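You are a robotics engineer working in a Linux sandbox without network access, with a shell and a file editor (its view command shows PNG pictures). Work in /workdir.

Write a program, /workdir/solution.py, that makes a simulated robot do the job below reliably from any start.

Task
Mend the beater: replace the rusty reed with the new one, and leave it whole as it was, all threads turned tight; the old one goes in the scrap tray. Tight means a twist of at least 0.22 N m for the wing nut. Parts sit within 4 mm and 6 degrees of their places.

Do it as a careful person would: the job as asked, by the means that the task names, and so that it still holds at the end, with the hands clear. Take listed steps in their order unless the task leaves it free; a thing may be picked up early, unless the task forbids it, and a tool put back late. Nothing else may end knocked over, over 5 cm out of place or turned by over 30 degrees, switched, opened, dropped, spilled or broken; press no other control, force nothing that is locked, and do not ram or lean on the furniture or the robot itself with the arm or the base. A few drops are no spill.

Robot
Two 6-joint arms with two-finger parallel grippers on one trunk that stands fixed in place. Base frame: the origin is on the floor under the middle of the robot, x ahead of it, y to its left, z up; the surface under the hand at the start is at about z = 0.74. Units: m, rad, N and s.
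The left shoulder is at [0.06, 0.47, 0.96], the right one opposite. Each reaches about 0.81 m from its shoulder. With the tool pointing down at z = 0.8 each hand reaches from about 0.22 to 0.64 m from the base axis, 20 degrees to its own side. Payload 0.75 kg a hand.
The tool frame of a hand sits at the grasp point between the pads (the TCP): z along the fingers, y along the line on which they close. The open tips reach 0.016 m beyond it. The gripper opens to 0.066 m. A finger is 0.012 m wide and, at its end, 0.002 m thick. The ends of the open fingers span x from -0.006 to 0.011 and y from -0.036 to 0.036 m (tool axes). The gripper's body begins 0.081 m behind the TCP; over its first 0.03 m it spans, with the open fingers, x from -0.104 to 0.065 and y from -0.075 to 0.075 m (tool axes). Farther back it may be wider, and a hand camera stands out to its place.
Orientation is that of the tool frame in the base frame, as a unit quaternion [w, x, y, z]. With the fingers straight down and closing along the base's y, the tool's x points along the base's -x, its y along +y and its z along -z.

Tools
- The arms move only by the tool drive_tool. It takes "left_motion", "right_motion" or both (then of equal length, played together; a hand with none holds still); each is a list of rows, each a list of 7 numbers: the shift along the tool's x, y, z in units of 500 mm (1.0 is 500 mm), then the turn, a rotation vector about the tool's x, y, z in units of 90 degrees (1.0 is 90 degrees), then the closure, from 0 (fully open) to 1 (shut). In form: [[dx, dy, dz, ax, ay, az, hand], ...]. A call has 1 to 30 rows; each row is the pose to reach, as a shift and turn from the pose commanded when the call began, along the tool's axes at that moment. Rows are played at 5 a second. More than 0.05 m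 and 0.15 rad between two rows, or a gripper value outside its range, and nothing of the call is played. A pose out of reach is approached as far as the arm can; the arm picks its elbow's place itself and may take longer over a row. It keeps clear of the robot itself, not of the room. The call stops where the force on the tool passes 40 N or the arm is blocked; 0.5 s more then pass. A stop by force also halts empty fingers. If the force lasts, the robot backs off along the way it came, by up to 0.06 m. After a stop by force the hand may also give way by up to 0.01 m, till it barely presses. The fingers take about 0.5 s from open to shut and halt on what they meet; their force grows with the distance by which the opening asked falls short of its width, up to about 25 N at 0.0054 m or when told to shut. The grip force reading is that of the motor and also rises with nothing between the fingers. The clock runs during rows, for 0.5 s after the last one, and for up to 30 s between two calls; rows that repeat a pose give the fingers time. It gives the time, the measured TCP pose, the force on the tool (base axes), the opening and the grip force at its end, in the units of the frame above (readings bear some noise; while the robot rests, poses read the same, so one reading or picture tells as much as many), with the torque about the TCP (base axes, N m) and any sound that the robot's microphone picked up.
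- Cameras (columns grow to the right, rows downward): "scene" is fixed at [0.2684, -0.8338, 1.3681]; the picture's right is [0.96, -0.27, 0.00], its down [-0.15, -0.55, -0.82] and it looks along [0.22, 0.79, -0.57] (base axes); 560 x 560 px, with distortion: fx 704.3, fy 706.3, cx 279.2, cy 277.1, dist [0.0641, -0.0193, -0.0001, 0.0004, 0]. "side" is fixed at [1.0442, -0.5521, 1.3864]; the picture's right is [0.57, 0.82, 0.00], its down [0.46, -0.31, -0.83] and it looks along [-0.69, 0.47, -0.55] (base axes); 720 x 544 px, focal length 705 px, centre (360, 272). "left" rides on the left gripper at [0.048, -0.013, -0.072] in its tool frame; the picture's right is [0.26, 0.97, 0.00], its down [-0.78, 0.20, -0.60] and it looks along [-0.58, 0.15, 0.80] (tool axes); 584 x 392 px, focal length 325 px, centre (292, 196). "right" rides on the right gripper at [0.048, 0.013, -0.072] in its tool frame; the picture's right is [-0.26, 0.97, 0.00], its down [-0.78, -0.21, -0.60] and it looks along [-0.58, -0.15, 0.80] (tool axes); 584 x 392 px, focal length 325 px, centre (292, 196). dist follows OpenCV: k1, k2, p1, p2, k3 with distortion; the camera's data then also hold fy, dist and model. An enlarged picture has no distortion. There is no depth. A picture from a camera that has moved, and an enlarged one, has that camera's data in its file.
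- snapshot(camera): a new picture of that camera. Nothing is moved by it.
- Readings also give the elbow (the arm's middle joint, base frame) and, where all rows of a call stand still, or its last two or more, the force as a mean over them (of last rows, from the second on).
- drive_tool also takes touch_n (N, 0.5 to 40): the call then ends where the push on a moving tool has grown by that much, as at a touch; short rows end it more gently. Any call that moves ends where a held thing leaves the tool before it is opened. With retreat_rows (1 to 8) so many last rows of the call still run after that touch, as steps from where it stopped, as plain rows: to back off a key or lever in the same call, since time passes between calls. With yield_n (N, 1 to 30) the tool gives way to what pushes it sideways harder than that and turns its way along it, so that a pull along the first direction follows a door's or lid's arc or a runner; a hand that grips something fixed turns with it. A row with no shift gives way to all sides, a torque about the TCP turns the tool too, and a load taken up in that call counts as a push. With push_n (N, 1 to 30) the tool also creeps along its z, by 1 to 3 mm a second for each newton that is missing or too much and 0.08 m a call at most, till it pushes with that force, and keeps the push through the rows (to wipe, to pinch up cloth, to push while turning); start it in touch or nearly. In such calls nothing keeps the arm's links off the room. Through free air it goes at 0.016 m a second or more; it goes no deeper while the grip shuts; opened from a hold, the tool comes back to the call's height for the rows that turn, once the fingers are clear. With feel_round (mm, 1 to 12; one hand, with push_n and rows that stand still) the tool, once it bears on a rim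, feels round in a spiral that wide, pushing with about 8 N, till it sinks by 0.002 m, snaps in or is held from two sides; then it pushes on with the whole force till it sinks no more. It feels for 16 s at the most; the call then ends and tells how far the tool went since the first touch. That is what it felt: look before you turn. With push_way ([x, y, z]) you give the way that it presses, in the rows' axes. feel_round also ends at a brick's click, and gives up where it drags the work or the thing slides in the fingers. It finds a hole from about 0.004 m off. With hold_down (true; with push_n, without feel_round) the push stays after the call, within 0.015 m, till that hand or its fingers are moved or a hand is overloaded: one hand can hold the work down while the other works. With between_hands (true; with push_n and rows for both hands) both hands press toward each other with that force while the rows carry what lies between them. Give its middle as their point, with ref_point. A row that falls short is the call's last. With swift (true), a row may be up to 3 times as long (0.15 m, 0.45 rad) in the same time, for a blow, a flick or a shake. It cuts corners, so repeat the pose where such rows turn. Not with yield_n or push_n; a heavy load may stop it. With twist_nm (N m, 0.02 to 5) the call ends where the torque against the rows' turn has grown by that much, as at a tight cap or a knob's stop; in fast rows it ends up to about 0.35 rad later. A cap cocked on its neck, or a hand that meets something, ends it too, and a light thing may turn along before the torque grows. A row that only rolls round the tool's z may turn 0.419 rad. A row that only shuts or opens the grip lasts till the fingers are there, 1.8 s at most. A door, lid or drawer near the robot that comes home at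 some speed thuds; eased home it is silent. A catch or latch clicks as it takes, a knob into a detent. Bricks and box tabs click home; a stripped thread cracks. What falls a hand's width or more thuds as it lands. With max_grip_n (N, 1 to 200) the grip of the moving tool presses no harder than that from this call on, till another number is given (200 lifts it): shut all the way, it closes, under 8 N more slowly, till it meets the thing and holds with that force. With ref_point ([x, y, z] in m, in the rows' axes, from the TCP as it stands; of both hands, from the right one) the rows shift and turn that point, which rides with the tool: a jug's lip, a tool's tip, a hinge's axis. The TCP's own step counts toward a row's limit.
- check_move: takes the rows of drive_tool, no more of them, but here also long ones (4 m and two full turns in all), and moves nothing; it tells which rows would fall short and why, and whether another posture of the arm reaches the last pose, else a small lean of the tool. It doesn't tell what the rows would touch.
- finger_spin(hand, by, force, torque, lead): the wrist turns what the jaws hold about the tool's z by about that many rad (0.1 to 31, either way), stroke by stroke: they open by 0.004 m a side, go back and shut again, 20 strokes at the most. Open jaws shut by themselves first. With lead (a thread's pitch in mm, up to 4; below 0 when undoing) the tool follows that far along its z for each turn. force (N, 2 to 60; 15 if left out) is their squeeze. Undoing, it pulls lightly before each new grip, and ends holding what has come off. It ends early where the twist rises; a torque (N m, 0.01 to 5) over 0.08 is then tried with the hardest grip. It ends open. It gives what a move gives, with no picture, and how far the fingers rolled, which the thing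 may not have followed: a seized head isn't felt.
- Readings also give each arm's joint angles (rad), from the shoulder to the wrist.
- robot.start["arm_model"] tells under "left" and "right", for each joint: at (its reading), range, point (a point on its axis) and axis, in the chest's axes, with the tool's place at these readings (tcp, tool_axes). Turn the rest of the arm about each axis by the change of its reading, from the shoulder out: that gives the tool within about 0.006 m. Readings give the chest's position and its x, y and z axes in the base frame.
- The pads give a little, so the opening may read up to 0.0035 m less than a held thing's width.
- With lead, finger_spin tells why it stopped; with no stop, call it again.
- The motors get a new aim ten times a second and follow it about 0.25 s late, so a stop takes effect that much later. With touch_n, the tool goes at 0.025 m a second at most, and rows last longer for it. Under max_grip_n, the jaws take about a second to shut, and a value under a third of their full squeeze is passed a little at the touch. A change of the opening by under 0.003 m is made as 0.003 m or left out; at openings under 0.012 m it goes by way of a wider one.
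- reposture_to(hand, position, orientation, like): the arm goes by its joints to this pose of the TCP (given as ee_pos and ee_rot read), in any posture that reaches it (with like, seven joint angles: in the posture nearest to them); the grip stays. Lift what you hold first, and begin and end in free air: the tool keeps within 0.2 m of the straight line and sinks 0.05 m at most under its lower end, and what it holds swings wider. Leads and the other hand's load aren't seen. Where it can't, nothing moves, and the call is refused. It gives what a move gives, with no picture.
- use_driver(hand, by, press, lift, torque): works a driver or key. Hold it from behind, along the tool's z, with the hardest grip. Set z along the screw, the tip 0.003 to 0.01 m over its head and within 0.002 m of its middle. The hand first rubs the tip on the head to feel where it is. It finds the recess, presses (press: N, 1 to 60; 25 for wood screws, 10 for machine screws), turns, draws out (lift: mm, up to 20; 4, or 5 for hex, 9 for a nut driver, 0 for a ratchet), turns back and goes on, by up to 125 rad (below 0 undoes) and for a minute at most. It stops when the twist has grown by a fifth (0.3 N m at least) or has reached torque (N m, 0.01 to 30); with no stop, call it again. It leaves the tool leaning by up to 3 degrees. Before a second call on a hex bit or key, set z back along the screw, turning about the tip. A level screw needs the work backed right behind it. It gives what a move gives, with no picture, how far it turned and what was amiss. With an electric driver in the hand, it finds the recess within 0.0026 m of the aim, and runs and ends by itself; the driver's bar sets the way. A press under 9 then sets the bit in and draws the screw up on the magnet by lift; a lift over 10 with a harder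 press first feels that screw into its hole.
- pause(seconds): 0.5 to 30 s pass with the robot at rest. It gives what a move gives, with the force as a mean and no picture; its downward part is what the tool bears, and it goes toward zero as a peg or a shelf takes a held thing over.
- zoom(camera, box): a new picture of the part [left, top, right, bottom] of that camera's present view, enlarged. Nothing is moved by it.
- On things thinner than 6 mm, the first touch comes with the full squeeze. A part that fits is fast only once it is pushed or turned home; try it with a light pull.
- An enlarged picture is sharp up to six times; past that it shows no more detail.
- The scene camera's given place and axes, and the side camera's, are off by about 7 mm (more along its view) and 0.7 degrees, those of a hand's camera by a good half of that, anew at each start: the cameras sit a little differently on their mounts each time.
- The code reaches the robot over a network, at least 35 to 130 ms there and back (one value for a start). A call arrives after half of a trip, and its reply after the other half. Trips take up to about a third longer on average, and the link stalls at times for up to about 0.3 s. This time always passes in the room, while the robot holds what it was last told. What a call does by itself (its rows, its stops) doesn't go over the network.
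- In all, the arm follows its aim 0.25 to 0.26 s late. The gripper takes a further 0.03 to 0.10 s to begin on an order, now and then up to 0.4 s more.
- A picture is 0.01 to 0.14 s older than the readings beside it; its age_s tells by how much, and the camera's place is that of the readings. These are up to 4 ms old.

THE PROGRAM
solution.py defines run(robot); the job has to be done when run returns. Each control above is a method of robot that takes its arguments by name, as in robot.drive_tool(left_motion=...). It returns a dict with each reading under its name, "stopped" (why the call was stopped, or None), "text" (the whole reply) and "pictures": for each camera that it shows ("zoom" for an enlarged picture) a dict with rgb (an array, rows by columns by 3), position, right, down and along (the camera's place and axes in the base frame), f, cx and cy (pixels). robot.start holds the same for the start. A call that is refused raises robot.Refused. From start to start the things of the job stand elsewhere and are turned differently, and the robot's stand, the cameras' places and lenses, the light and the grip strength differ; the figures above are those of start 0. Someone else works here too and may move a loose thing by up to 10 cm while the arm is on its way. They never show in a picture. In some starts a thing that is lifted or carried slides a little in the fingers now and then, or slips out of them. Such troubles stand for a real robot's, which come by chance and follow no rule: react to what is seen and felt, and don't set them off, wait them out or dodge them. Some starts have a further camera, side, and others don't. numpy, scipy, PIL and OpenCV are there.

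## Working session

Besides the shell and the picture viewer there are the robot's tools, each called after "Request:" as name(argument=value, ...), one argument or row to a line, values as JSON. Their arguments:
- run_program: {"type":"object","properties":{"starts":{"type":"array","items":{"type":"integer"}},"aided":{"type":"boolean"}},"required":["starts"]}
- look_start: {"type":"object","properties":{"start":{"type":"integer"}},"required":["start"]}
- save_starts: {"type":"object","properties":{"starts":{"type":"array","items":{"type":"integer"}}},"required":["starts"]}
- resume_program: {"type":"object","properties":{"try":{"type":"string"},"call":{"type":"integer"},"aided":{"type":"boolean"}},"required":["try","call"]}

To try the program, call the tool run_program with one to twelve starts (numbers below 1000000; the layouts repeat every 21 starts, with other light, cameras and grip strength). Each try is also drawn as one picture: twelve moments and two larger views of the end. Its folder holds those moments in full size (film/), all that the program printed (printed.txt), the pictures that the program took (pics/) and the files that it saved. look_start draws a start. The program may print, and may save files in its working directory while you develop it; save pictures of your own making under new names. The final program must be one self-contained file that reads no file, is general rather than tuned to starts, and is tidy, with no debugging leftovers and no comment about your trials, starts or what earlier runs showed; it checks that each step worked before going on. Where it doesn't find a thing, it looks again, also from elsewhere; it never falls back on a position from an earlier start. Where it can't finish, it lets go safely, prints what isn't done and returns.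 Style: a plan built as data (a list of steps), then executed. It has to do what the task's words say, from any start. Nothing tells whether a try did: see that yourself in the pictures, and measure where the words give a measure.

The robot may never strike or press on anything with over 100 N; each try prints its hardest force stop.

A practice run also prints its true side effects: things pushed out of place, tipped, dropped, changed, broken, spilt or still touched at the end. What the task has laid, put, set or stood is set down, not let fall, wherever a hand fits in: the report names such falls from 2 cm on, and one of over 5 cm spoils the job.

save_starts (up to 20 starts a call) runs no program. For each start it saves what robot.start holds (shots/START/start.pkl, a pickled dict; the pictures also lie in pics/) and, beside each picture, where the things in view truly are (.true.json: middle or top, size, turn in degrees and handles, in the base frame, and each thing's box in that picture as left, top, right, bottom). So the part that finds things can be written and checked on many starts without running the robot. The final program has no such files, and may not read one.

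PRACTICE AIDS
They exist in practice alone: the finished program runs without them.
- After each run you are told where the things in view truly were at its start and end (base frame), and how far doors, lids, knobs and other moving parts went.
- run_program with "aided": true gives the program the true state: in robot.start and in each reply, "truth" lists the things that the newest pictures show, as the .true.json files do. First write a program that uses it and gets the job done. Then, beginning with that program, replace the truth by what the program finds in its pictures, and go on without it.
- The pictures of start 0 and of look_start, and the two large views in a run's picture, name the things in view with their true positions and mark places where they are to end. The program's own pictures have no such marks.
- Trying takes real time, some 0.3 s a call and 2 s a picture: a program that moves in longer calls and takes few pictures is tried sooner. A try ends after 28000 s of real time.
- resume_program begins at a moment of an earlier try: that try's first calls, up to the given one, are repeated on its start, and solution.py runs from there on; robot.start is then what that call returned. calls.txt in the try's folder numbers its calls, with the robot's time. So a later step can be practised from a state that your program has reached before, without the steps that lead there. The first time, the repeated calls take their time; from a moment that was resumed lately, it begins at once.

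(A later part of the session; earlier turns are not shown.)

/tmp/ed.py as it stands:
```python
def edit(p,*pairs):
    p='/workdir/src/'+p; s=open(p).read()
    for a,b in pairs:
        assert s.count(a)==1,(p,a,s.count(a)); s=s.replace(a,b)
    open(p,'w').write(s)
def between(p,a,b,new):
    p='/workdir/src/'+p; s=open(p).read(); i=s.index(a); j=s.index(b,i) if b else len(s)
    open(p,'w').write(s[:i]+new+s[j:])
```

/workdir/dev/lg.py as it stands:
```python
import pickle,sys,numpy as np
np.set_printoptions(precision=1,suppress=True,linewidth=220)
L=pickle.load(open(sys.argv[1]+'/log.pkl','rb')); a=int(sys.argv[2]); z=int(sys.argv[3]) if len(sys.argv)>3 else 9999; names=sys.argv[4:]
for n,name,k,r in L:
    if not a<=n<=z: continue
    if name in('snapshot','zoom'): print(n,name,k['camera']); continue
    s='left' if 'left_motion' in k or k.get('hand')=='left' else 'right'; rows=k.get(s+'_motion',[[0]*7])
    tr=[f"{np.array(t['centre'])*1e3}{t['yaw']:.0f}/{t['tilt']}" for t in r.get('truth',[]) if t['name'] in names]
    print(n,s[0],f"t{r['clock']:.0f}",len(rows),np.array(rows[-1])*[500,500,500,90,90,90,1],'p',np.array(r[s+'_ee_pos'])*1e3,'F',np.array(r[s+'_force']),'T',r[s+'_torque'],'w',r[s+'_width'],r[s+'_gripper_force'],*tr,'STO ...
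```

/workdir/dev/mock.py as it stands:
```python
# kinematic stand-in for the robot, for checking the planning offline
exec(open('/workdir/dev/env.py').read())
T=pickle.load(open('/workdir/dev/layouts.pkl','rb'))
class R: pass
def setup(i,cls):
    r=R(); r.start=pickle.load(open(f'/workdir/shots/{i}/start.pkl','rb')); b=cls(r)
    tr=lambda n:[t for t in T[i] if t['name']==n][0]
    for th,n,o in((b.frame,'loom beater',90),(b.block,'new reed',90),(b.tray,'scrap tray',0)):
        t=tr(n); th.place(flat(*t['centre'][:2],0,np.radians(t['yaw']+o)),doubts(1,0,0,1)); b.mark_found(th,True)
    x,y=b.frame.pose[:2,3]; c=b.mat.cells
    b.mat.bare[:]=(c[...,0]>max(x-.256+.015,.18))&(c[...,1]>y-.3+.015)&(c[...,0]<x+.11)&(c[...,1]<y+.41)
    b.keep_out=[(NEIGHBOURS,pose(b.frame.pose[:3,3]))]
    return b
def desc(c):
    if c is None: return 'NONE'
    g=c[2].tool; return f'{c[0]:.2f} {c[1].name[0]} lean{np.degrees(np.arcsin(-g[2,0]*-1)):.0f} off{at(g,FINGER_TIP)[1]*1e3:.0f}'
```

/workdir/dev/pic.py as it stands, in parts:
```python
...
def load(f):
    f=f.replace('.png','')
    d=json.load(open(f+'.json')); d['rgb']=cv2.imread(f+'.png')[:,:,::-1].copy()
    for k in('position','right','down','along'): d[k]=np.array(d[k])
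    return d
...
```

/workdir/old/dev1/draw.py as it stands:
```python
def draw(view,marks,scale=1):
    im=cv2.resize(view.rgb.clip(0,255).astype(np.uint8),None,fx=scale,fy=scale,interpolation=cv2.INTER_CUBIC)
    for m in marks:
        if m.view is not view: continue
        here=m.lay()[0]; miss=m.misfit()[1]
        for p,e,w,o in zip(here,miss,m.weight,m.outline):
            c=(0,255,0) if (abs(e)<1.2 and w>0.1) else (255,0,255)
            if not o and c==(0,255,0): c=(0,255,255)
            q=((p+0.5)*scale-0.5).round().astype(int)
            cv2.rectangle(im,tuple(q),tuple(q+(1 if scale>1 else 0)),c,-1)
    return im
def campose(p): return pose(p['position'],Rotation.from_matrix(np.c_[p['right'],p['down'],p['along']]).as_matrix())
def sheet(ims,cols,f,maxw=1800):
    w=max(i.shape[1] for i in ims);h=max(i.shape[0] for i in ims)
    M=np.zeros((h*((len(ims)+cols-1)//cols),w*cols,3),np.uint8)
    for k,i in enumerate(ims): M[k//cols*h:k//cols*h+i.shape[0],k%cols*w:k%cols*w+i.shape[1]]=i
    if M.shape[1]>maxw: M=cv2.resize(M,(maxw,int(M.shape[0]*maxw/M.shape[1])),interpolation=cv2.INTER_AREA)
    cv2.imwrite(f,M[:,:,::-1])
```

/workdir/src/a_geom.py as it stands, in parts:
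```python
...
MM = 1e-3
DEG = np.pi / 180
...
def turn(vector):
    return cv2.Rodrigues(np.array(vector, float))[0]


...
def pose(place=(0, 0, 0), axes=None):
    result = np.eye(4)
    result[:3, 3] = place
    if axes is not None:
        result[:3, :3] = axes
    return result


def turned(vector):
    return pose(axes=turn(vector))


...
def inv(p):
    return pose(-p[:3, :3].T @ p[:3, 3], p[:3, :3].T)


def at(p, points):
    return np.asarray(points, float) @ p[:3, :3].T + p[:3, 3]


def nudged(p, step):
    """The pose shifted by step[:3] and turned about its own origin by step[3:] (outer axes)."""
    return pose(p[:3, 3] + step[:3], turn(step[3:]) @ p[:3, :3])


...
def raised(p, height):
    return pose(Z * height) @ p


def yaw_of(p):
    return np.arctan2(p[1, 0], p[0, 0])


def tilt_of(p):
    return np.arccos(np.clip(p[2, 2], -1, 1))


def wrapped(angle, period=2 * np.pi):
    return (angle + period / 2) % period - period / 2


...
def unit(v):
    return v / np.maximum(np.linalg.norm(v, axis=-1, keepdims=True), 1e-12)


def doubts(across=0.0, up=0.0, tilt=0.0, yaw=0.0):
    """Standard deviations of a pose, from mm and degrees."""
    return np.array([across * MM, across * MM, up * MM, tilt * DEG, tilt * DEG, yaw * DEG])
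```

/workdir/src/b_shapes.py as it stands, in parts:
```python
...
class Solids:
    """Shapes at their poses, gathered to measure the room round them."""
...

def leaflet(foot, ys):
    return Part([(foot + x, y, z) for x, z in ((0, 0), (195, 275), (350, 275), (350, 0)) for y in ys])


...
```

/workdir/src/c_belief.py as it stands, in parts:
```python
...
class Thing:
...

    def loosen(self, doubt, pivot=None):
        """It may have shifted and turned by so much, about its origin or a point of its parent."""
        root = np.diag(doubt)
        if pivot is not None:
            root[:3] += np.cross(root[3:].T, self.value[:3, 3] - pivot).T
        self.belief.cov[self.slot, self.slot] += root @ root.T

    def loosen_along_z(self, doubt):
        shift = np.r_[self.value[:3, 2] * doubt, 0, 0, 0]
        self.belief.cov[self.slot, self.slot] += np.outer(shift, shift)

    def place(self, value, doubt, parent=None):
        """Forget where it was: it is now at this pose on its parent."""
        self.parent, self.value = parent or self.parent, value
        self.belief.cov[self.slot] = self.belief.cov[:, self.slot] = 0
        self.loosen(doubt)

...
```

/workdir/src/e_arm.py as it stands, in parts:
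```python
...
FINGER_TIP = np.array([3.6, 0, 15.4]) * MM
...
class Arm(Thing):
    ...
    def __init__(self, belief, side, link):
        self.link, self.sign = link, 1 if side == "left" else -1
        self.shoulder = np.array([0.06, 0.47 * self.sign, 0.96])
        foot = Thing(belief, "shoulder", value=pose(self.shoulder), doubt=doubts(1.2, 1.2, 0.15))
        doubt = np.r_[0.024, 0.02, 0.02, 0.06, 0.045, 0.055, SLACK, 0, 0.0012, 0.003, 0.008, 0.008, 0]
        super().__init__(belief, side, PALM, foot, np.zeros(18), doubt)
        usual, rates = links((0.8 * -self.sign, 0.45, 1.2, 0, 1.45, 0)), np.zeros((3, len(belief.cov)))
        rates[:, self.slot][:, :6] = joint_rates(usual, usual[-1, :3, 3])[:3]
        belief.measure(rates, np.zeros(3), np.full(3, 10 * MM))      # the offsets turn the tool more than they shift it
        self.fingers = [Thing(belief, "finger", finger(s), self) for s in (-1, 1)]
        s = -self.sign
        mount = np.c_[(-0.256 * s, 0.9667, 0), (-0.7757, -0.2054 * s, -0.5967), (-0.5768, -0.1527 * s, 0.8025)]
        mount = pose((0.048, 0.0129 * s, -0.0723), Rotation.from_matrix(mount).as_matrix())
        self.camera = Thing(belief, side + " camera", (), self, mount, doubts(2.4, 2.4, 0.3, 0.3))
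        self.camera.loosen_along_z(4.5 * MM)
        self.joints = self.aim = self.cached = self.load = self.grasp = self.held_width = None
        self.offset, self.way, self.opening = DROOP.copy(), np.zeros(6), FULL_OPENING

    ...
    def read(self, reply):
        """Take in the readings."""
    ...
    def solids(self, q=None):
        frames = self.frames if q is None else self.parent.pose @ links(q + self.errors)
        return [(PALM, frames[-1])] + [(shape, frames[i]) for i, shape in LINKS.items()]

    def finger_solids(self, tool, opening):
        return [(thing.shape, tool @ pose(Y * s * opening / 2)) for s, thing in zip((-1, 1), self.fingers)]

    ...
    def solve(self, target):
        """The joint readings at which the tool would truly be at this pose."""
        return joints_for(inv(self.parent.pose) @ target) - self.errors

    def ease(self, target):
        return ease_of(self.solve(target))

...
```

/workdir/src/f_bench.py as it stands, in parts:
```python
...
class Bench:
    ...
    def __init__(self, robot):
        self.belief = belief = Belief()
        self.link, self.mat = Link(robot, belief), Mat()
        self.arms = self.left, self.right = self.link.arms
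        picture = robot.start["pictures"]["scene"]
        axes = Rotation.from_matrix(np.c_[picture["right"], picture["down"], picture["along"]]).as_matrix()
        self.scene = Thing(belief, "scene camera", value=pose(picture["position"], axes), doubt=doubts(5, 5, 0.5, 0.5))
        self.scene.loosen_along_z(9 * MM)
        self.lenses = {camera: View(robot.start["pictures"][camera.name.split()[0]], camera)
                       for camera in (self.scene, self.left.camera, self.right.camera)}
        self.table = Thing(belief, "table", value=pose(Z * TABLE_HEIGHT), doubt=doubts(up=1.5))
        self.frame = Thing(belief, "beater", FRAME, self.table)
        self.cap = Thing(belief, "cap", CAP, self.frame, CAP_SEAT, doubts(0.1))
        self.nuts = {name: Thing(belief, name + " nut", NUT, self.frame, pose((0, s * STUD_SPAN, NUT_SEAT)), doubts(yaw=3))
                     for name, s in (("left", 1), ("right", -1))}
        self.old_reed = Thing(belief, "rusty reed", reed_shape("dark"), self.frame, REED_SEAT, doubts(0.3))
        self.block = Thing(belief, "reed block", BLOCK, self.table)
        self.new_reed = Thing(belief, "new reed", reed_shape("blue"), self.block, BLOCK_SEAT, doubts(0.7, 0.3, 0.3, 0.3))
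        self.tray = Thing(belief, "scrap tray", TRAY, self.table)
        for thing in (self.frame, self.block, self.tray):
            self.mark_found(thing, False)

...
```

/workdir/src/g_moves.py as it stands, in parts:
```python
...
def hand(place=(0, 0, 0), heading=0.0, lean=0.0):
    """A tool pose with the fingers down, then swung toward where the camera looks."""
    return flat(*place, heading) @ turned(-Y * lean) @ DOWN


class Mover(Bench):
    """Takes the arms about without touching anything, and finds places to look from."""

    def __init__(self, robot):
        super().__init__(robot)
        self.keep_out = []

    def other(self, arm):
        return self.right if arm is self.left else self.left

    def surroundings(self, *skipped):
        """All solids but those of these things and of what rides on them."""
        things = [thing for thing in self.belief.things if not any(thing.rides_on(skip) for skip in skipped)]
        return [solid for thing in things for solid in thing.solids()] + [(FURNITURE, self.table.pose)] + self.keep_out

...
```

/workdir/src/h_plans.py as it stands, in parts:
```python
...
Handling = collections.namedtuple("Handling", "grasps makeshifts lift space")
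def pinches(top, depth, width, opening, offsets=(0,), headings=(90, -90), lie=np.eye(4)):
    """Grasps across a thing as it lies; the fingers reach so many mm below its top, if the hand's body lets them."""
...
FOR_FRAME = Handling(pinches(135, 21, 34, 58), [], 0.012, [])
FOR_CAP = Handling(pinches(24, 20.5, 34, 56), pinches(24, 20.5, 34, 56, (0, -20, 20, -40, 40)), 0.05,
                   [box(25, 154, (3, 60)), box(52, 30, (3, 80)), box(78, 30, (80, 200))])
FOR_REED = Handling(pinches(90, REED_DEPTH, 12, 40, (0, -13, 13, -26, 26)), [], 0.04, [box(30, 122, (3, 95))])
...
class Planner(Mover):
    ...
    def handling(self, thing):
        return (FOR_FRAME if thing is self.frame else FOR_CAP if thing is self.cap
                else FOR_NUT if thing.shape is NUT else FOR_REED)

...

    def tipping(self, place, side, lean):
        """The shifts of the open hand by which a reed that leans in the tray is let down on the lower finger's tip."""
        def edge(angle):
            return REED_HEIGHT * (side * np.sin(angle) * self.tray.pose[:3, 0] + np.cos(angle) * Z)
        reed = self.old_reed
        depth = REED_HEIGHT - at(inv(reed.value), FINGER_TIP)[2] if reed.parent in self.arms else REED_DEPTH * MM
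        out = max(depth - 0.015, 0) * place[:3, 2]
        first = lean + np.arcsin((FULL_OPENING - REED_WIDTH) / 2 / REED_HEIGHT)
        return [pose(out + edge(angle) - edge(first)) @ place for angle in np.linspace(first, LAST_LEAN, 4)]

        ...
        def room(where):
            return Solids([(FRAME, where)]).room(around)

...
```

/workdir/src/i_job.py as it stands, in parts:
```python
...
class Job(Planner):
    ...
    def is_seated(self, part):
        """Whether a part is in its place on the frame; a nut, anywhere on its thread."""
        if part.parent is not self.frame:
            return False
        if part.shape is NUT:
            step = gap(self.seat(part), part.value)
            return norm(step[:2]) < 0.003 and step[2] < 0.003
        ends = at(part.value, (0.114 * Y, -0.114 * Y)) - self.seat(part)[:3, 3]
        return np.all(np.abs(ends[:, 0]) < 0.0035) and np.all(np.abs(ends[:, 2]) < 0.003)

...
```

```bash
cd /workdir; python - <<'E'
import pickle,numpy as np
for d in ('026_start117','025_start105','022_start108'):
    L=pickle.load(open(f'runs/{d}/log.pkl','rb'))
    import collections
    T=collections.Counter();N=collections.Counter()
    for n,name,k,r in L: T[name]+=r['real'];N[name]+=1
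    print(d,{k:(N[k],round(T[k])) for k in T})
E
ls -la --time-style=full-iso runs/026_start117/state*.pkl | awk '{print $7,$9}' | sort | head -30; python dev/lg.py runs/026_start117 274 284 'new reed' 'loom beater'| cut -c1-260; grep -E 'see02(7[6-9]|8)' runs/026_start117/sees.txt | cut -c1-220
```

```text
026_start117 {'reposture_to': (2, 2), 'drive_tool': (396, 1793), 'snapshot': (139, 330), 'zoom': (27, 38)}
025_start105 {'reposture_to': (2, 2), 'drive_tool': (356, 1622), 'snapshot': (112, 231), 'zoom': (24, 37)}
022_start108 {'reposture_to': (2, 2), 'drive_tool': (363, 1647), 'snapshot': (132, 223), 'zoom': (9, 19)}
05:09:45.847173432 runs/026_start117/state0_0.pkl
05:11:24.451177036 runs/026_start117/state1_26.pkl
05:12:50.883180195 runs/026_start117/state2_34.pkl
05:14:38.603184132 runs/026_start117/state3_40.pkl
05:16:29.887188199 runs/026_start117/state4_60.pkl
05:21:52.931200006 runs/026_start117/state5_126.pkl
05:26:25.315209962 runs/026_start117/state6_190.pkl
05:27:18.435211903 runs/026_start117/state7_206.pkl
05:28:28.807214475 runs/026_start117/state8_222.pkl
05:32:24.607223093 runs/026_start117/stateR_282.pkl
05:36:17.975231623 runs/026_start117/state9_339.pkl
05:38:16.515235955 runs/026_start117/state10_372.pkl
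05:45:31.379251849 runs/026_start117/state11_462.pkl
05:52:26.703267029 runs/026_start117/state12_545.pkl
05:53:25.971269195 runs/026_start117/state13_563.pkl
05:53:29.703269332 runs/026_start117/stateE_564.pkl
274 snapshot right
275 r t684 6 [ 6.9  0.1 12.9 -0.1  0.4  0.2  1. ] p [351.8  37.8 846.8] F [0.1 0.7 1.8] T [-0.2, 0.06, -0.04] w 0.0066 29.8 [352.  38. 822.]-82/1 [352.  39. 813.]-82/0  
276 snapshot left
277 snapshot right
278 r t688 3 [ 3.1  0.6  6.2  1.   0.5 -0.9  1. ] p [351.   36.9 839.9] F [-1.1 -3.7  5.2] T [-0.09, 0.22, 0.02] w 0.0066 29.8 [352.  37. 815.]-82/0 [352.  39. 813.]-82/0  
279 r t690 4 [-4.1 -1.1 -9.6  0.1 -0.7  0.6  0.4] p [350.6  36.2 840. ] F [-0.3 -1.1 -1.4] T [0.14, -0.16, 0.0] w 0.0399 0.0 [352.  37. 815.]-82/0 [352.  39. 813.]-82/0  
280 r t692 7 [-23.7   4.5 -65.3   0.3  -0.5  -0.3   0.4] p [349.9  35.5 897.5] F [ 0.9  2.  -4.8] T [0.23, -0.08, -0.09] w 0.0399 0.0 [352.  37. 815.]-82/0 [352.  39. 813.]-82/0  
281 snapshot left
282 snapshot right
283 l t699 3 [0.  0.  0.  0.  0.  0.  0.2] p [251.9 121.2 863.2] F [-0.9  2.8  0. ] T [-0.14, 0.1, -0.11] w 0.0556 0.1 [352.  37. 815.]-82/0 [352.  39. 813.]-82/0  
284 l t701 7 [-37.5   6.  -56.2   0.5  -0.2  -0.7   0.2] p [249.7 123.1 922.7] F [-0.1  0.6 -5.3] T [-0.21, -0.04, -0.15] w 0.0556 0.0 [352.  37. 815.]-82/0 [352.  39. 813.]-82/0  
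see0276_126 left  beater ok=True n=150 share=0.92 surprise=0.6 moved=[ 0.67  0.05 -0.05  0.    0.    0.18] prior=[1.13 1.13 0.18 0.04 0.06 0.45] 0.4s
see0276_127 left  new reed ok=True n=72 share=0.98 surprise=1.2 moved=[ 0.02  0.41  0.14  0.09 -0.11 -0.27] prior=[0.49 0.63 0.42 0.32 0.34 0.34] 0.0s
see0277_128 right beater ok=True n=54 share=1.00 surprise=1.4 moved=[-0.43  0.01  0.03 -0.    0.03  0.02] prior=[0.39 0.68 0.38 0.11 0.11 0.14] 0.1s
see0277_129 right new reed ok=True n=33 share=1.00 surprise=0.1 moved=[-0.01 -0.01  0.03 -0.01  0.03  0.03] prior=[0.34 0.66 0.39 0.15 0.28 0.2 ] 0.0s
see0281_130 left  beater ok=True n=154 share=0.90 surprise=0.5 moved=[ 0.09  0.12 -0.12  0.01  0.01  0.01] prior=[0.23 0.25 0.22 0.05 0.06 0.09] 0.1s
see0281_131 left  new reed ok=True n=95 share=1.00 surprise=5.3 moved=[-2.12 -1.38  0.66  0.35  0.6   2.52] prior=[1.66 1.63 3.   1.5  1.5  1.54] 0.5s
see0282_132 right beater ok=True n=207 share=0.86 surprise=7.4 moved=[-0.74 -1.27 -1.5  -0.21  0.21 -0.13] prior=[0.82 0.95 0.65 0.14 0.14 0.13] 0.3s
see0282_133 right new reed ok=True n=119 share=0.81 surprise=13.8 moved=[ 0.17 -1.46 -1.04 -1.01  2.64 -1.86] prior=[1.04 0.85 0.44 0.33 0.91 0.53] 0.6s
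see0289_134 left  beater ok=True n=230 share=0.97 surprise=0.9 moved=[-0.76  0.22 -0.41  0.07  0.08 -0.07] prior=[1.14 1.15 0.7  0.16 0.15 0.15] 0.1s
see0289_135 left  new reed ok=True n=111 share=0.92 surprise=3.9 moved=[-0.8   0.27  0.04 -0.11  0.17 -0.24] prior=[0.91 0.62 0.41 0.17 0.53 0.17] 0.0s
```

```bash
cd /workdir; python mont.py /tmp/a.png 2 runs/026_start117/see0281_131.jpg runs/026_start117/see0282_132.jpg runs/026_start117/see0282_133.jpg runs/026_start117/v0282.png; cat mont.py; cat dev/draw.py; cat dev/t5.py
```

```text
import sys
from PIL import Image, ImageDraw
out=sys.argv[1]; cols=int(sys.argv[2]); fs=sys.argv[3:]
ims=[Image.open(f).convert('RGB') for f in fs]
w=max(i.width for i in ims); h=max(i.height for i in ims)
rows=(len(ims)+cols-1)//cols
M=Image.new('RGB',(w*cols,h*rows))
for k,im in enumerate(ims):
    M.paste(im,((k%cols)*w,(k//cols)*h))
    ImageDraw.Draw(M).text(((k%cols)*w+3,(k//cols)*h+3),'/'.join(fs[k].split('/')[-3:]).replace('/pics',''),fill=(255,255,0))
if M.width>1800: M=M.resize((1800,int(M.height*1800/M.width)),Image.LANCZOS)
M.save(out)
def draw(view,marks,scale=1,im=None):
    if im is None: im=cv2.resize(view.rgb.clip(0,255).astype(np.uint8),None,fx=scale,fy=scale,interpolation=cv2.INTER_CUBIC)
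    for m in marks:
        here=m.lay()[0]; miss=m.misfit()[0]
        for p,e,w,o,pm in zip(here,miss,m.worth,m.outline,m.per_mm):
            c=(0,255,0) if (abs(e)<max(1.2,.5*pm) and w>0.15) else (255,0,255)
            if not o: c=(0,255,255) if c==(0,255,0) else (120,0,255)
            q=((p+0.5)*scale-0.5).round().astype(int)
            cv2.rectangle(im,tuple(int(a) for a in q),tuple(int(a) for a in q+(1 if scale>1 else 0)),c,-1)
    return im
def campose(p): return pose(p['position'],Rotation.from_matrix(np.c_[p['right'],p['down'],p['along']]).as_matrix())
def sheet(ims,cols,f,maxw=1800):
    w=max(i.shape[1] for i in ims);h=max(i.shape[0] for i in ims)
    M=np.zeros((h*((len(ims)+cols-1)//cols),w*cols,3),np.uint8)
    for k,i in enumerate(ims): M[k//cols*h:k//cols*h+i.shape[0],k%cols*w:k%cols*w+i.shape[1]]=i
    if M.shape[1]>maxw: M=cv2.resize(M,(maxw,int(M.shape[0]*maxw/M.shape[1])),interpolation=cv2.INTER_AREA)
    cv2.imwrite(f,M[:,:,::-1])
# whole plan on an ideal kinematic robot, vision replaced
exec(open('/workdir/dev/mock.py').read())
class Fake(Job):
    def view(s,c,points=None): s.pics+=1; return s.lenses[c]
    def see(s,*a,**k): return True
    def see_again(s,*a,**k): return True
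    def search(s,*a,**k): return True
    def seat_for(s,*a,**k):
        c=Job.seat_for(s,*a,**k)
        if not k and len(a)==1: s.costs.append(c and round(c[0],1))
        return c
    costs=[]
_ch=Planner.choose
def fake(i):
    b=setup(i,Fake); b.pics=0; b.rows=0; b.calls=0; b.mat.add=lambda v:None
    def call(tool,**k): return {'stopped':None}
    b.link.call=call
    for a in b.arms:
        def drive(aims,openings=None,a=a,**o):
            op=np.broadcast_to(a.opening if openings is None else openings,len(aims)); b.rows+=len(aims); b.calls+=1
            a.aim=aims[-1]; a.opening=float(op[-1]); a.joints=a.aim+DROOP-DRAG*a.way; a.cached=None
            a.width=0.007 if a.opening<.01 else .033 if abs(a.opening-.022)<1e-4 else .039 if abs(a.opening-.031)<1e-4 or abs(a.opening-.028)<1e-4 else a.opening
            near=min(b.nuts.values(),key=lambda n:norm(n.pose[:3,3]-a.pose[:3,3])); a.twist=.4*(near.value[2,3]<NUT_SEAT and a.width==.039)
            for s,t in zip((-1,1),a.fingers): t.value=pose(Y*s*a.width/2)
        a.drive=drive
    return b
for i in [int(a) for a in sys.argv[1:]] or range(21):
    b=fake(i); b.costs=[]; out=[]; wp=sp=None; t0=time.time()
    try:
        for w,step in PLAN:
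            step(b); out.append(round(b.rows*.2+b.calls*.6))
            if w.startswith('bring'): wp=mm(b.frame.pose)[[0,1,5]].round()
            if w=='take off the cap': sp=desc(b.scrap_place())
    except Trouble as e: out+=[w,str(e)]
    print(i,out[-2:],[str(c) for c in b.costs[::2]],'pics',b.pics,wp,sp,f'{time.time()-t0:.0f}s',flush=True)
```

View /tmp/a.png

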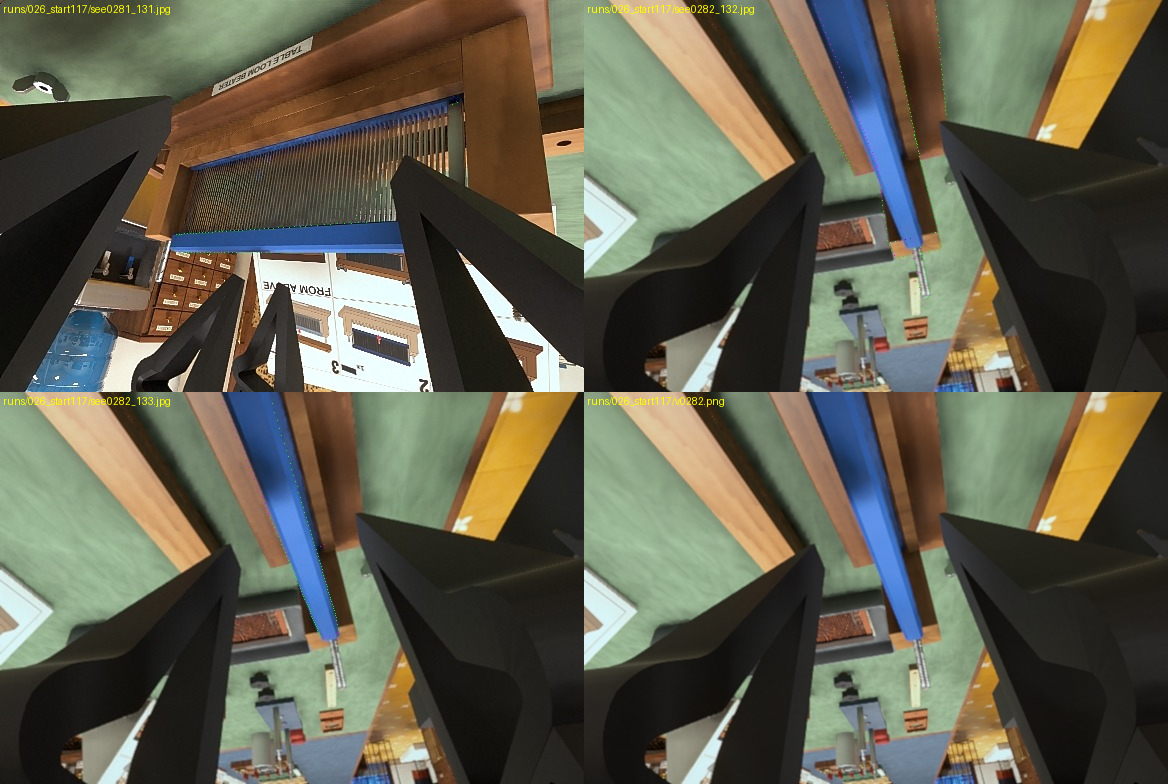

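```bash
cd /workdir; python - <<'E'
exec(open('/tmp/ed.py').read())
edit('i_job.py',("np.all(np.abs(ends[:, 0]) < 0.0035)","np.all(np.abs(ends[:, 0]) < 0.008)"))
E
ls runs/021_start7/v03[0-2]*.png; ls runs/022_start100/v01[89]*.png; python mont.py /tmp/a.png 3 $(ls runs/021_start7/v03[0-2]*.png | sed -n 2,7p) $(ls runs/022_start100/v01[89]*.png | head -3)
```

```text
runs/021_start7/v0304.png
runs/021_start7/v0308.png
runs/021_start7/v0312.png
runs/021_start7/v0314.png
runs/021_start7/v0316.png
runs/021_start7/v0323.png
runs/021_start7/v0326.png
runs/021_start7/v0327.png
runs/022_start100/v0184.png
runs/022_start100/v0186.png
runs/022_start100/v0188.png
runs/022_start100/v0190.png
runs/022_start100/v0193.png
runs/022_start100/v0195.png
runs/022_start100/v0197.png
runs/022_start100/v0199.png
```

View /tmp/a.png

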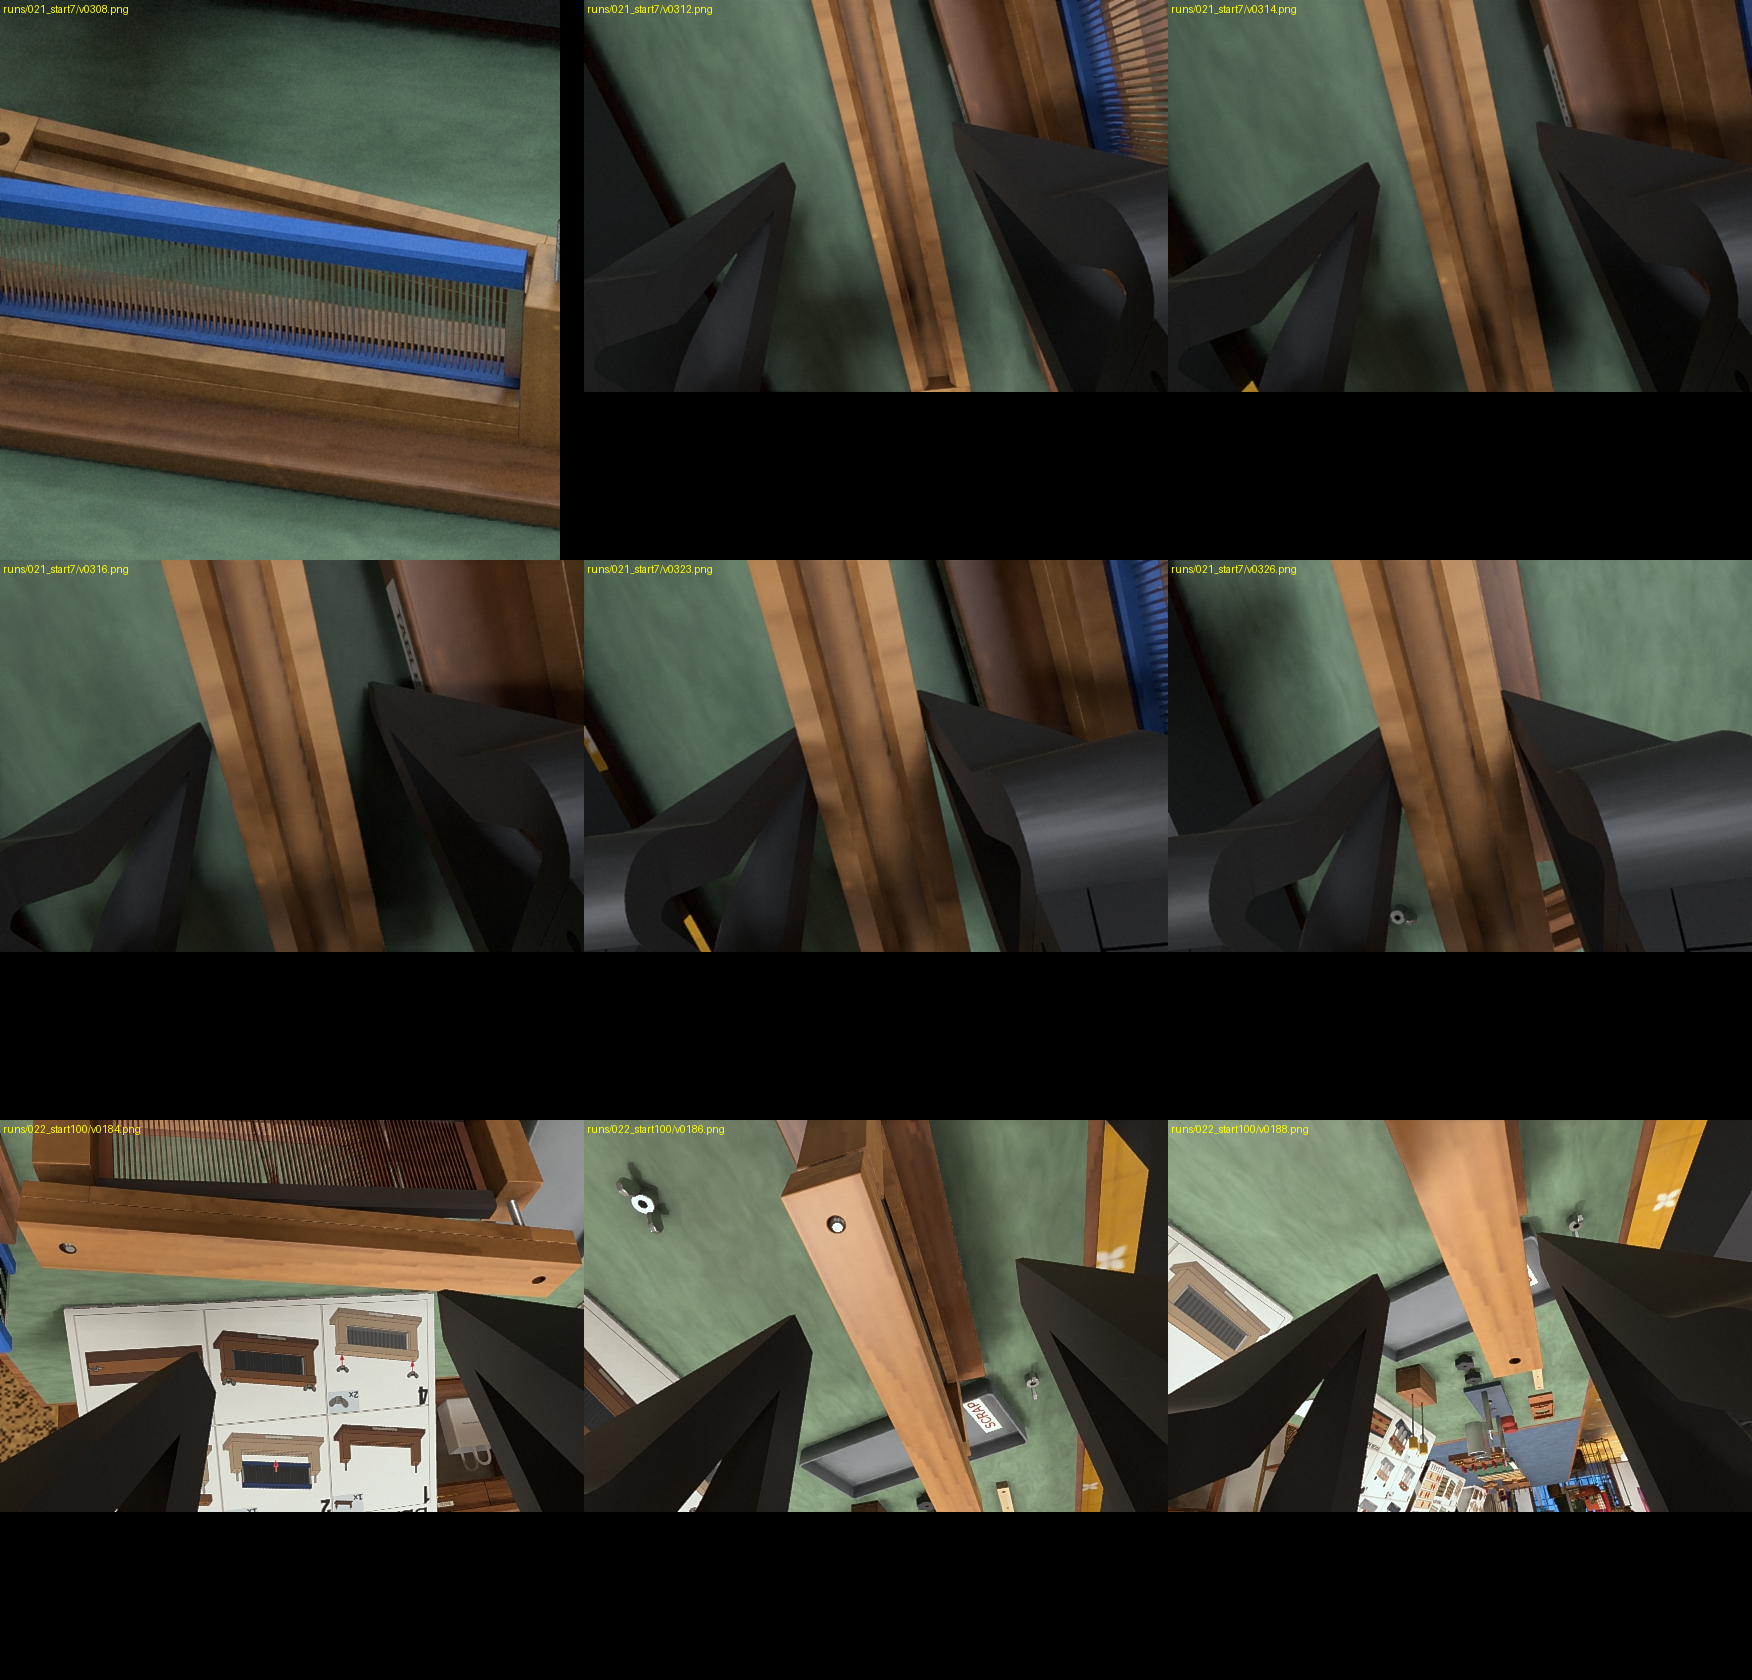

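```bash
cd /workdir; mkdir -p old/v26; cp src/* old/v26/; cat dev/mock.py dev/env.py; python - <<'E'
exec(open('/tmp/ed.py').read())
edit('a_geom.py',('''    return np.arctan2(p[1, 0], p[0, 0])
''','''    return np.arctan2(-p[0, 1], p[1, 1])
'''),('''def wrapped(angle, period=2 * np.pi):
    return (angle + period / 2) % period - period / 2
''','''def levelled(p, length):
    """The pose of something long, with its lower end brought up to its higher one."""
    along = p[:3, 1]
    return nudged(p, np.r_[Z * abs(along[2]) * length / 2, np.cross(along, unit(along * (1, 1, 0)))])
'''))
edit('b_shapes.py',('''def leaflet(''','''def tumbled(roll):
    """The cap's pose on the table when it has rolled about its length by so many degrees."""
    height = 0.012 * abs(np.cos(roll * DEG)) + 0.017 * abs(np.sin(roll * DEG))
    return pose(Z * height, turn(Y * roll * DEG)) @ pose(-0.012 * Z)


def leaflet('''))
edit('c_belief.py',('''    def loosen(self, doubt, pivot=None):
        """It may have shifted and turned by so much, about its origin or a point of its parent."""
        root = np.diag(doubt)
''','''    def loosen(self, doubt, pivot=None, own_axes=False):
        """It may have shifted and turned by so much, about its origin or a point of its parent."""
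        root = np.kron(np.eye(2), self.value[:3, :3]) * doubt if own_axes else np.diag(doubt)
'''),('''    def loosen_along_z(self, doubt):
        shift = np.r_[self.value[:3, 2] * doubt, 0, 0, 0]
        self.belief.cov[self.slot, self.slot] += np.outer(shift, shift)

''',''))
edit('e_arm.py',('self.camera.loosen_along_z(4.5 * MM)','self.camera.loosen(doubts(up=4.5), own_axes=True)'))
edit('f_bench.py',('self.scene.loosen_along_z(9 * MM)','self.scene.loosen(doubts(up=9), own_axes=True)'))
E
grep -n "wrapped\|loosen_along" src/* dev/*.py | head
```

```text
# kinematic stand-in for the robot, for checking the planning offline
exec(open('/workdir/dev/env.py').read())
T=pickle.load(open('/workdir/dev/layouts.pkl','rb'))
class R: pass
def setup(i,cls):
    r=R(); r.start=pickle.load(open(f'/workdir/shots/{i}/start.pkl','rb')); b=cls(r)
    tr=lambda n:[t for t in T[i] if t['name']==n][0]
    for th,n,o in((b.frame,'loom beater',90),(b.block,'new reed',90),(b.tray,'scrap tray',0)):
        t=tr(n); th.place(flat(*t['centre'][:2],0,np.radians(t['yaw']+o)),doubts(1,0,0,1)); b.mark_found(th,True)
    x,y=b.frame.pose[:2,3]; c=b.mat.cells
    b.mat.bare[:]=(c[...,0]>max(x-.256+.015,.18))&(c[...,1]>y-.3+.015)&(c[...,0]<x+.11)&(c[...,1]<y+.41)
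    b.keep_out=[(NEIGHBOURS,pose(b.frame.pose[:3,3]))]
    return b
def desc(c):
    if c is None: return 'NONE'
    g=c[2].tool; return f'{c[0]:.2f} {c[1].name[0]} lean{np.degrees(np.arcsin(-g[2,0]*-1)):.0f} off{at(g,FINGER_TIP)[1]*1e3:.0f}'
import glob,sys
sys.path.insert(0,'/workdir/dev')
from pic import load
import pickle,json,time
for f in sorted(glob.glob('/workdir/src/*.py')): exec(compile(open(f).read(),f,'exec'))
exec(open('/workdir/dev/draw.py').read())
np.set_printoptions(precision=2,suppress=True,linewidth=200)
def harness():
    exec(open('/workdir/dev/harness.py').read().split('_see, _view, _k')[0],globals())
harness()
```

```bash
cd /workdir; python - <<'E'
exec(open('/tmp/ed.py').read())
edit('g_moves.py',('''class Mover(Bench):''','''def backed(tool, distance):
    """A tool pose drawn back from what the fingers are round: straight up, unless the hand lies over."""
    upright = abs(tool[2, 1]) < np.sin(12 * DEG) and tilt_of(tool) > 135 * DEG
    return raised(tool, distance) if upright else tool @ pose(-Z * distance)


class Mover(Bench):'''))
edit('h_plans.py',('''FOR_CAP = Handling(pinches(24, 20.5, 34, 56), pinches(24, 20.5, 34, 56, (0, -20, 20, -40, 40)), 0.05,
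''','''ASIDE = (-17, 17, -28, 28)
FOR_CAP = Handling(pinches(24, 20.5, 34, 56),
                   pinches(24, 20.5, 34, 56, (0, -40, 40) + ASIDE) + pinches(24, 20.5, 34, 56, ASIDE, lie=tumbled(180))
                   + [grasp for roll in (90, -90) for grasp in pinches(34, 30.5, 24, 46, ASIDE, lie=tumbled(roll))], 0.05,
'''),('''    def tipping(self''','''    def meeting(self, part):
        """Where the hand that holds a part can pass it to the other, low down, and that one's grasp; or None."""
        giver, taker = part.parent, self.other(part.parent)
        around, held_at = Solids(self.surroundings(*self.arms)), at(inv(part.value), FINGER_TIP)
        grasps = [grasp for grasp in self.handling(part).makeshifts
                  if grasp.way_up and abs(at(grasp.tool, FINGER_TIP) - held_at)[1] > 0.025]

        def body(arm, tool, opening):
            return Solids(arm.solids(arm.solve(tool)) + arm.finger_solids(tool, opening))

        for height in np.arange(0.94, 1.25, 0.06):
            options = []
            for x, heading, lean, roll in itertools.product((0.33, 0.42), range(-150, 0, 30), range(0, 76, 15), range(0, 360, 30)):
                tool = hand((x, 0, height), heading * DEG * giver.sign, lean * DEG) @ turned(Z * roll * DEG)
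                if giver.ease(tool) > 0.15 and giver.ease(backed(tool, 0.06)) > 0.05:
                    takes = [(tool @ part.value @ grasp.tool, grasp) for grasp in grasps]
                    options += [(grasp.cost - min(taker.ease(take), giver.ease(tool)), tool, take, grasp)
                                for take, grasp in takes if taker.ease(take) > 0.15 and taker.ease(backed(take, 0.08)) > 0.05]
            for _, tool, take, grasp in sorted(options, key=lambda option: option[0])[:60]:
                hands = body(giver, tool, giver.grasp.opening), body(taker, take, grasp.opening)
                load = Solids([(part.shape, tool @ part.value)])
                if hands[0].room(hands[1]) > 0.005 and min(solids.room(around) for solids in hands + (load,)) > 0.03:
                    return tool, grasp
        return None

    def tipping(self'''))
edit('h_plans.py',("if grasp.way_up and abs(","if grasp.tool[2, 2] < -0.7 and abs("))
E
cat > dev/t6.py <<'E'
exec(open('/workdir/dev/mock.py').read())
b=setup(7,Job); cap=b.cap
for roll in (180,90):
  for arm in b.arms[:1]:
    for g in pinches(24,20.5,34,56,(17,),lie=tumbled(180)) if roll==180 else pinches(34,30.5,24,46,(17,),lie=tumbled(90)):
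        cap.place(inv(g.tool),doubts(1),arm); arm.load=cap; arm.grasp=g; t0=time.time()
        m=b.meeting(cap)
        gt=tumbled(roll)@g.tool
        s=f'{roll} {arm.name} axis{gt[:3,2]} x{gt[1,0]:.1f}: '
        if m: s+=f'{m[0][:3,3]} giver z{m[0][:3,2]} cap y{(m[0]@cap.value)[:3,1]} taker z{(m[0]@cap.value@m[1].tool)[:3,2]} {desc((m[1].cost,arm,m[1]))}'
        print(s,f'{time.time()-t0:.0f}s',flush=True)
E
export OMP_NUM_THREADS=1 OPENBLAS_NUM_THREADS=1; timeout 500 python dev/t6.py | awk 'NR%2==1 || 1' | head -50
```

```text
180 left axis[-0.   -0.41 -0.91] x-0.9: [0.42 0.   1.  ] giver z[-0.48 -0.84 -0.26] cap y[ 0.49 -0.07  0.87] taker z[ 0.08  0.89 -0.45] 0.21 l lean-24 off-17 3s
180 left axis[-0.    0.41 -0.91] x0.9: [0.42 0.   1.  ] giver z[-0.48 -0.84 -0.26] cap y[-0.49  0.07 -0.87] taker z[ 0.14  0.92 -0.37] 0.17 l lean-18 off-17 3s
180 left axis[-0.   -0.31 -0.95] x-1.0: [0.42 0.   1.  ] giver z[ 0.   -0.97 -0.26] cap y[0.48 0.09 0.88] taker z[-0.33  0.87 -0.37] 0.21 l lean-24 off-17 3s
180 left axis[-0.    0.31 -0.95] x1.0: [0.42 0.   1.  ] giver z[ 0.   -0.97 -0.26] cap y[-0.82 -0.18 -0.54] taker z[-0.43  0.9  -0.02] 0.13 l lean-12 off-17 3s
180 left axis[-0.   -0.21 -0.98] x-1.0: [0.42 0.   1.  ] giver z[ 0.   -0.97 -0.26] cap y[0.85 0.07 0.53] taker z[-0.58  0.8  -0.13] 0.27 l lean-30 off-17 3s
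180 left axis[-0.    0.21 -0.98] x1.0: [0.42 0.   1.  ] giver z[ 0.   -0.87 -0.5 ] cap y[-0.49  0.24 -0.84] taker z[-0.37  0.9  -0.22] 0.36 l lean-36 off-17 3s
180 left axis[-0.   -0.1  -0.99] x-1.0: [0.42 0.   1.  ] giver z[ 0.   -0.97 -0.26] cap y[-0.5   0.32 -0.8 ] taker z[-0.2   0.97 -0.1 ] 0.27 l lean-30 off-17 3s
180 left axis[-0.    0.1  -0.99] x1.0: [0.42 0.   1.  ] giver z[ 0.   -0.97 -0.26] cap y[-0.5   0.12 -0.86] taker z[-0.2   0.97 -0.1 ] 0.17 l lean-18 off-17 3s
180 left axis[ 0.  0. -1.] x-1.0: [0.42 0.   1.  ] giver z[ 0.   -0.97 -0.26] cap y[-0.5   0.22 -0.84] taker z[-0.2   0.97 -0.1 ] 0.21 l lean-24 off-17 2s
180 left axis[ 0. -0. -1.] x1.0: [0.42 0.   1.  ] giver z[ 0.   -0.97 -0.26] cap y[-0.5   0.22 -0.84] taker z[-0.2   0.97 -0.1 ] 0.21 l lean-24 off-17 2s
180 left axis[ 0.    0.1  -0.99] x-1.0: [0.42 0.   1.  ] giver z[ 0.   -0.97 -0.26] cap y[-0.5   0.12 -0.86] taker z[-0.2   0.97 -0.1 ] 0.17 l lean-18 off-17 2s
180 left axis[ 0.   -0.1  -0.99] x1.0: [0.42 0.   1.  ] giver z[ 0.   -0.97 -0.26] cap y[-0.5   0.32 -0.8 ] taker z[-0.2   0.97 -0.1 ] 0.27 l lean-30 off-17 2s
180 left axis[ 0.    0.21 -0.98] x-1.0: [0.42 0.   1.  ] giver z[ 0.   -0.87 -0.5 ] cap y[-0.49  0.24 -0.84] taker z[-0.33  0.93 -0.13] 0.27 l lean-30 off-17 2s
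180 left axis[ 0.   -0.21 -0.98] x1.0: [0.42 0.   1.  ] giver z[ 0.   -0.97 -0.26] cap y[0.85 0.07 0.53] taker z[-0.58  0.8  -0.13] 0.27 l lean-30 off-17 2s
180 left axis[ 0.    0.31 -0.95] x-1.0: [0.42 0.   1.  ] giver z[ 0.   -0.97 -0.26] cap y[-0.48 -0.09 -0.88] taker z[-0.2   0.97 -0.1 ] 0.11 l lean-6 off-17 2s
180 left axis[ 0.   -0.31 -0.95] x1.0: [0.42 0.   1.  ] giver z[ 0.   -0.97 -0.26] cap y[0.82 0.18 0.54] taker z[-0.58  0.8  -0.13] 0.21 l lean-24 off-17 2s
180 left axis[ 0.    0.41 -0.91] x-0.9: [0.42 0.   1.  ] giver z[-0.48 -0.84 -0.26] cap y[-0.49  0.07 -0.87] taker z[ 0.14  0.92 -0.37] 0.17 l lean-18 off-17 2s
180 left axis[ 0.   -0.41 -0.91] x0.9: [0.42 0.   1.  ] giver z[-0.48 -0.84 -0.26] cap y[ 0.49 -0.07  0.87] taker z[ 0.08  0.89 -0.45] 0.21 l lean-24 off-17 2s
180 left axis[ 0.    0.5  -0.87] x-0.9: [0.42 0.   1.  ] giver z[-0.48 -0.84 -0.26] cap y[-0.52 -0.03 -0.85] taker z[ 0.14  0.92 -0.37] 0.13 l lean-12 off-17 3s
180 left axis[ 0.   -0.5  -0.87] x0.9: [0.42 0.   1.  ] giver z[-0.48 -0.84 -0.26] cap y[0.52 0.03 0.85] taker z[ 0.08  0.89 -0.45] 0.17 l lean-18 off-17 3s
180 left axis[ 0.    0.59 -0.81] x-0.8: [0.33 0.   1.  ] giver z[-0.48 -0.84 -0.26] cap y[-0.84 -0.05 -0.54] taker z[-0.35  0.89 -0.29] 0.21 l lean-24 off-17 3s
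180 left axis[ 0.   -0.59 -0.81] x0.8: [0.42 0.   1.  ] giver z[-0.48 -0.84 -0.26] cap y[0.54 0.13 0.83] taker z[ 0.08  0.89 -0.45] 0.13 l lean-12 off-17 3s
90 left axis[-0.   -0.41 -0.91] x-0.9: [0.33 0.   0.94] giver z[-0.43 -0.75 -0.5 ] cap y[ 0.98  0.11 -0.19] taker z[-0.22  0.62 -0.75] 0.10 l lean-0 off-17 2s
90 left axis[-0.    0.41 -0.91] x0.9:  7s
90 left axis[-0.   -0.31 -0.95] x-1.0: [0.33 0.   0.94] giver z[-0.43 -0.75 -0.5 ] cap y[ 0.97  0.03 -0.26] taker z[-0.11  0.62 -0.77] 0.11 l lean-6 off-17 2s
90 left axis[-0.    0.31 -0.95] x1.0:  7s
90 left axis[-0.   -0.21 -0.98] x-1.0: [0.42 0.   0.94] giver z[ 0.   -0.71 -0.71] cap y[ 0.85  0.49 -0.2 ] taker z[-0.31  0.7  -0.64] 0.13 l lean-12 off-17 2s
90 left axis[-0.    0.21 -0.98] x1.0:  8s
90 left axis[-0.   -0.1  -0.99] x-1.0: [0.33 0.   1.  ] giver z[-0.35 -0.61 -0.71] cap y[ 0.77  0.34 -0.54] taker z[-0.31  0.81 -0.5 ] 0.17 l lean-18 off-17 4s
90 left axis[-0.    0.1  -0.99] x1.0: [0.33 0.   1.12] giver z[ 0.   -0.71 -0.71] cap y[ 0.86  0.28 -0.43] taker z[-0.11  0.67 -0.73] 0.38 l lean-24 off-28 6s
90 left axis[ 0.  0. -1.] x-1.0: [0.33 0.   1.  ] giver z[-0.35 -0.61 -0.71] cap y[ 0.74  0.28 -0.61] taker z[-0.22  0.79 -0.57] 0.21 l lean-24 off-17 4s
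90 left axis[ 0. -0. -1.] x1.0: [0.33 0.   1.  ] giver z[ 0.   -0.5  -0.87] cap y[ 0.5   0.75 -0.43] taker z[-0.5   0.75 -0.43] 0.27 l lean-30 off-17 3s
90 left axis[ 0.    0.1  -0.99] x-1.0:  8s
90 left axis[ 0.   -0.1  -0.99] x1.0: [0.33 0.   1.  ] giver z[ 0.   -0.5  -0.87] cap y[ 0.5   0.8  -0.34] taker z[-0.59  0.72 -0.37] 0.21 l lean-24 off-17 4s
90 left axis[ 0.    0.21 -0.98] x-1.0:  8s
90 left axis[ 0.   -0.21 -0.98] x1.0: [0.33 0.   1.  ] giver z[-0.35 -0.61 -0.71] cap y[ 0.8   0.4  -0.45] taker z[-0.3   0.83 -0.48] 0.17 l lean-18 off-17 4s
90 left axis[ 0.    0.31 -0.95] x-1.0:  8s
90 left axis[ 0.   -0.31 -0.95] x1.0: [0.33 0.   0.94] giver z[ 0.   -0.5  -0.87] cap y[0.82 0.57 0.03] taker z[-0.32  0.85 -0.42] 0.13 l lean-12 off-17 2s
90 left axis[ 0.    0.41 -0.91] x-0.9:  8s
90 left axis[ 0.   -0.41 -0.91] x0.9: [0.33 0.   1.  ] giver z[-0.43 -0.75 -0.5 ] cap y[ 0.77  0.42 -0.48] taker z[-0.54  0.69 -0.48] 0.11 l lean-6 off-17 4s
90 left axis[ 0.    0.5  -0.87] x-0.9:  7s
90 left axis[ 0.   -0.5  -0.87] x0.9: [0.33 0.   1.  ] giver z[ 0.   -0.5  -0.87] cap y[0.75 0.62 0.22] taker z[-0.5   0.75 -0.43] 0.10 l lean-0 off-17 4s
90 left axis[ 0.    0.59 -0.81] x-0.8:  8s
90 left axis[ 0.   -0.59 -0.81] x0.8: [0.33 0.   1.  ] giver z[ 0.   -0.5  -0.87] cap y[0.7  0.64 0.31] taker z[-0.5   0.75 -0.43] 0.10 l lean-0 off-17 4s
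```

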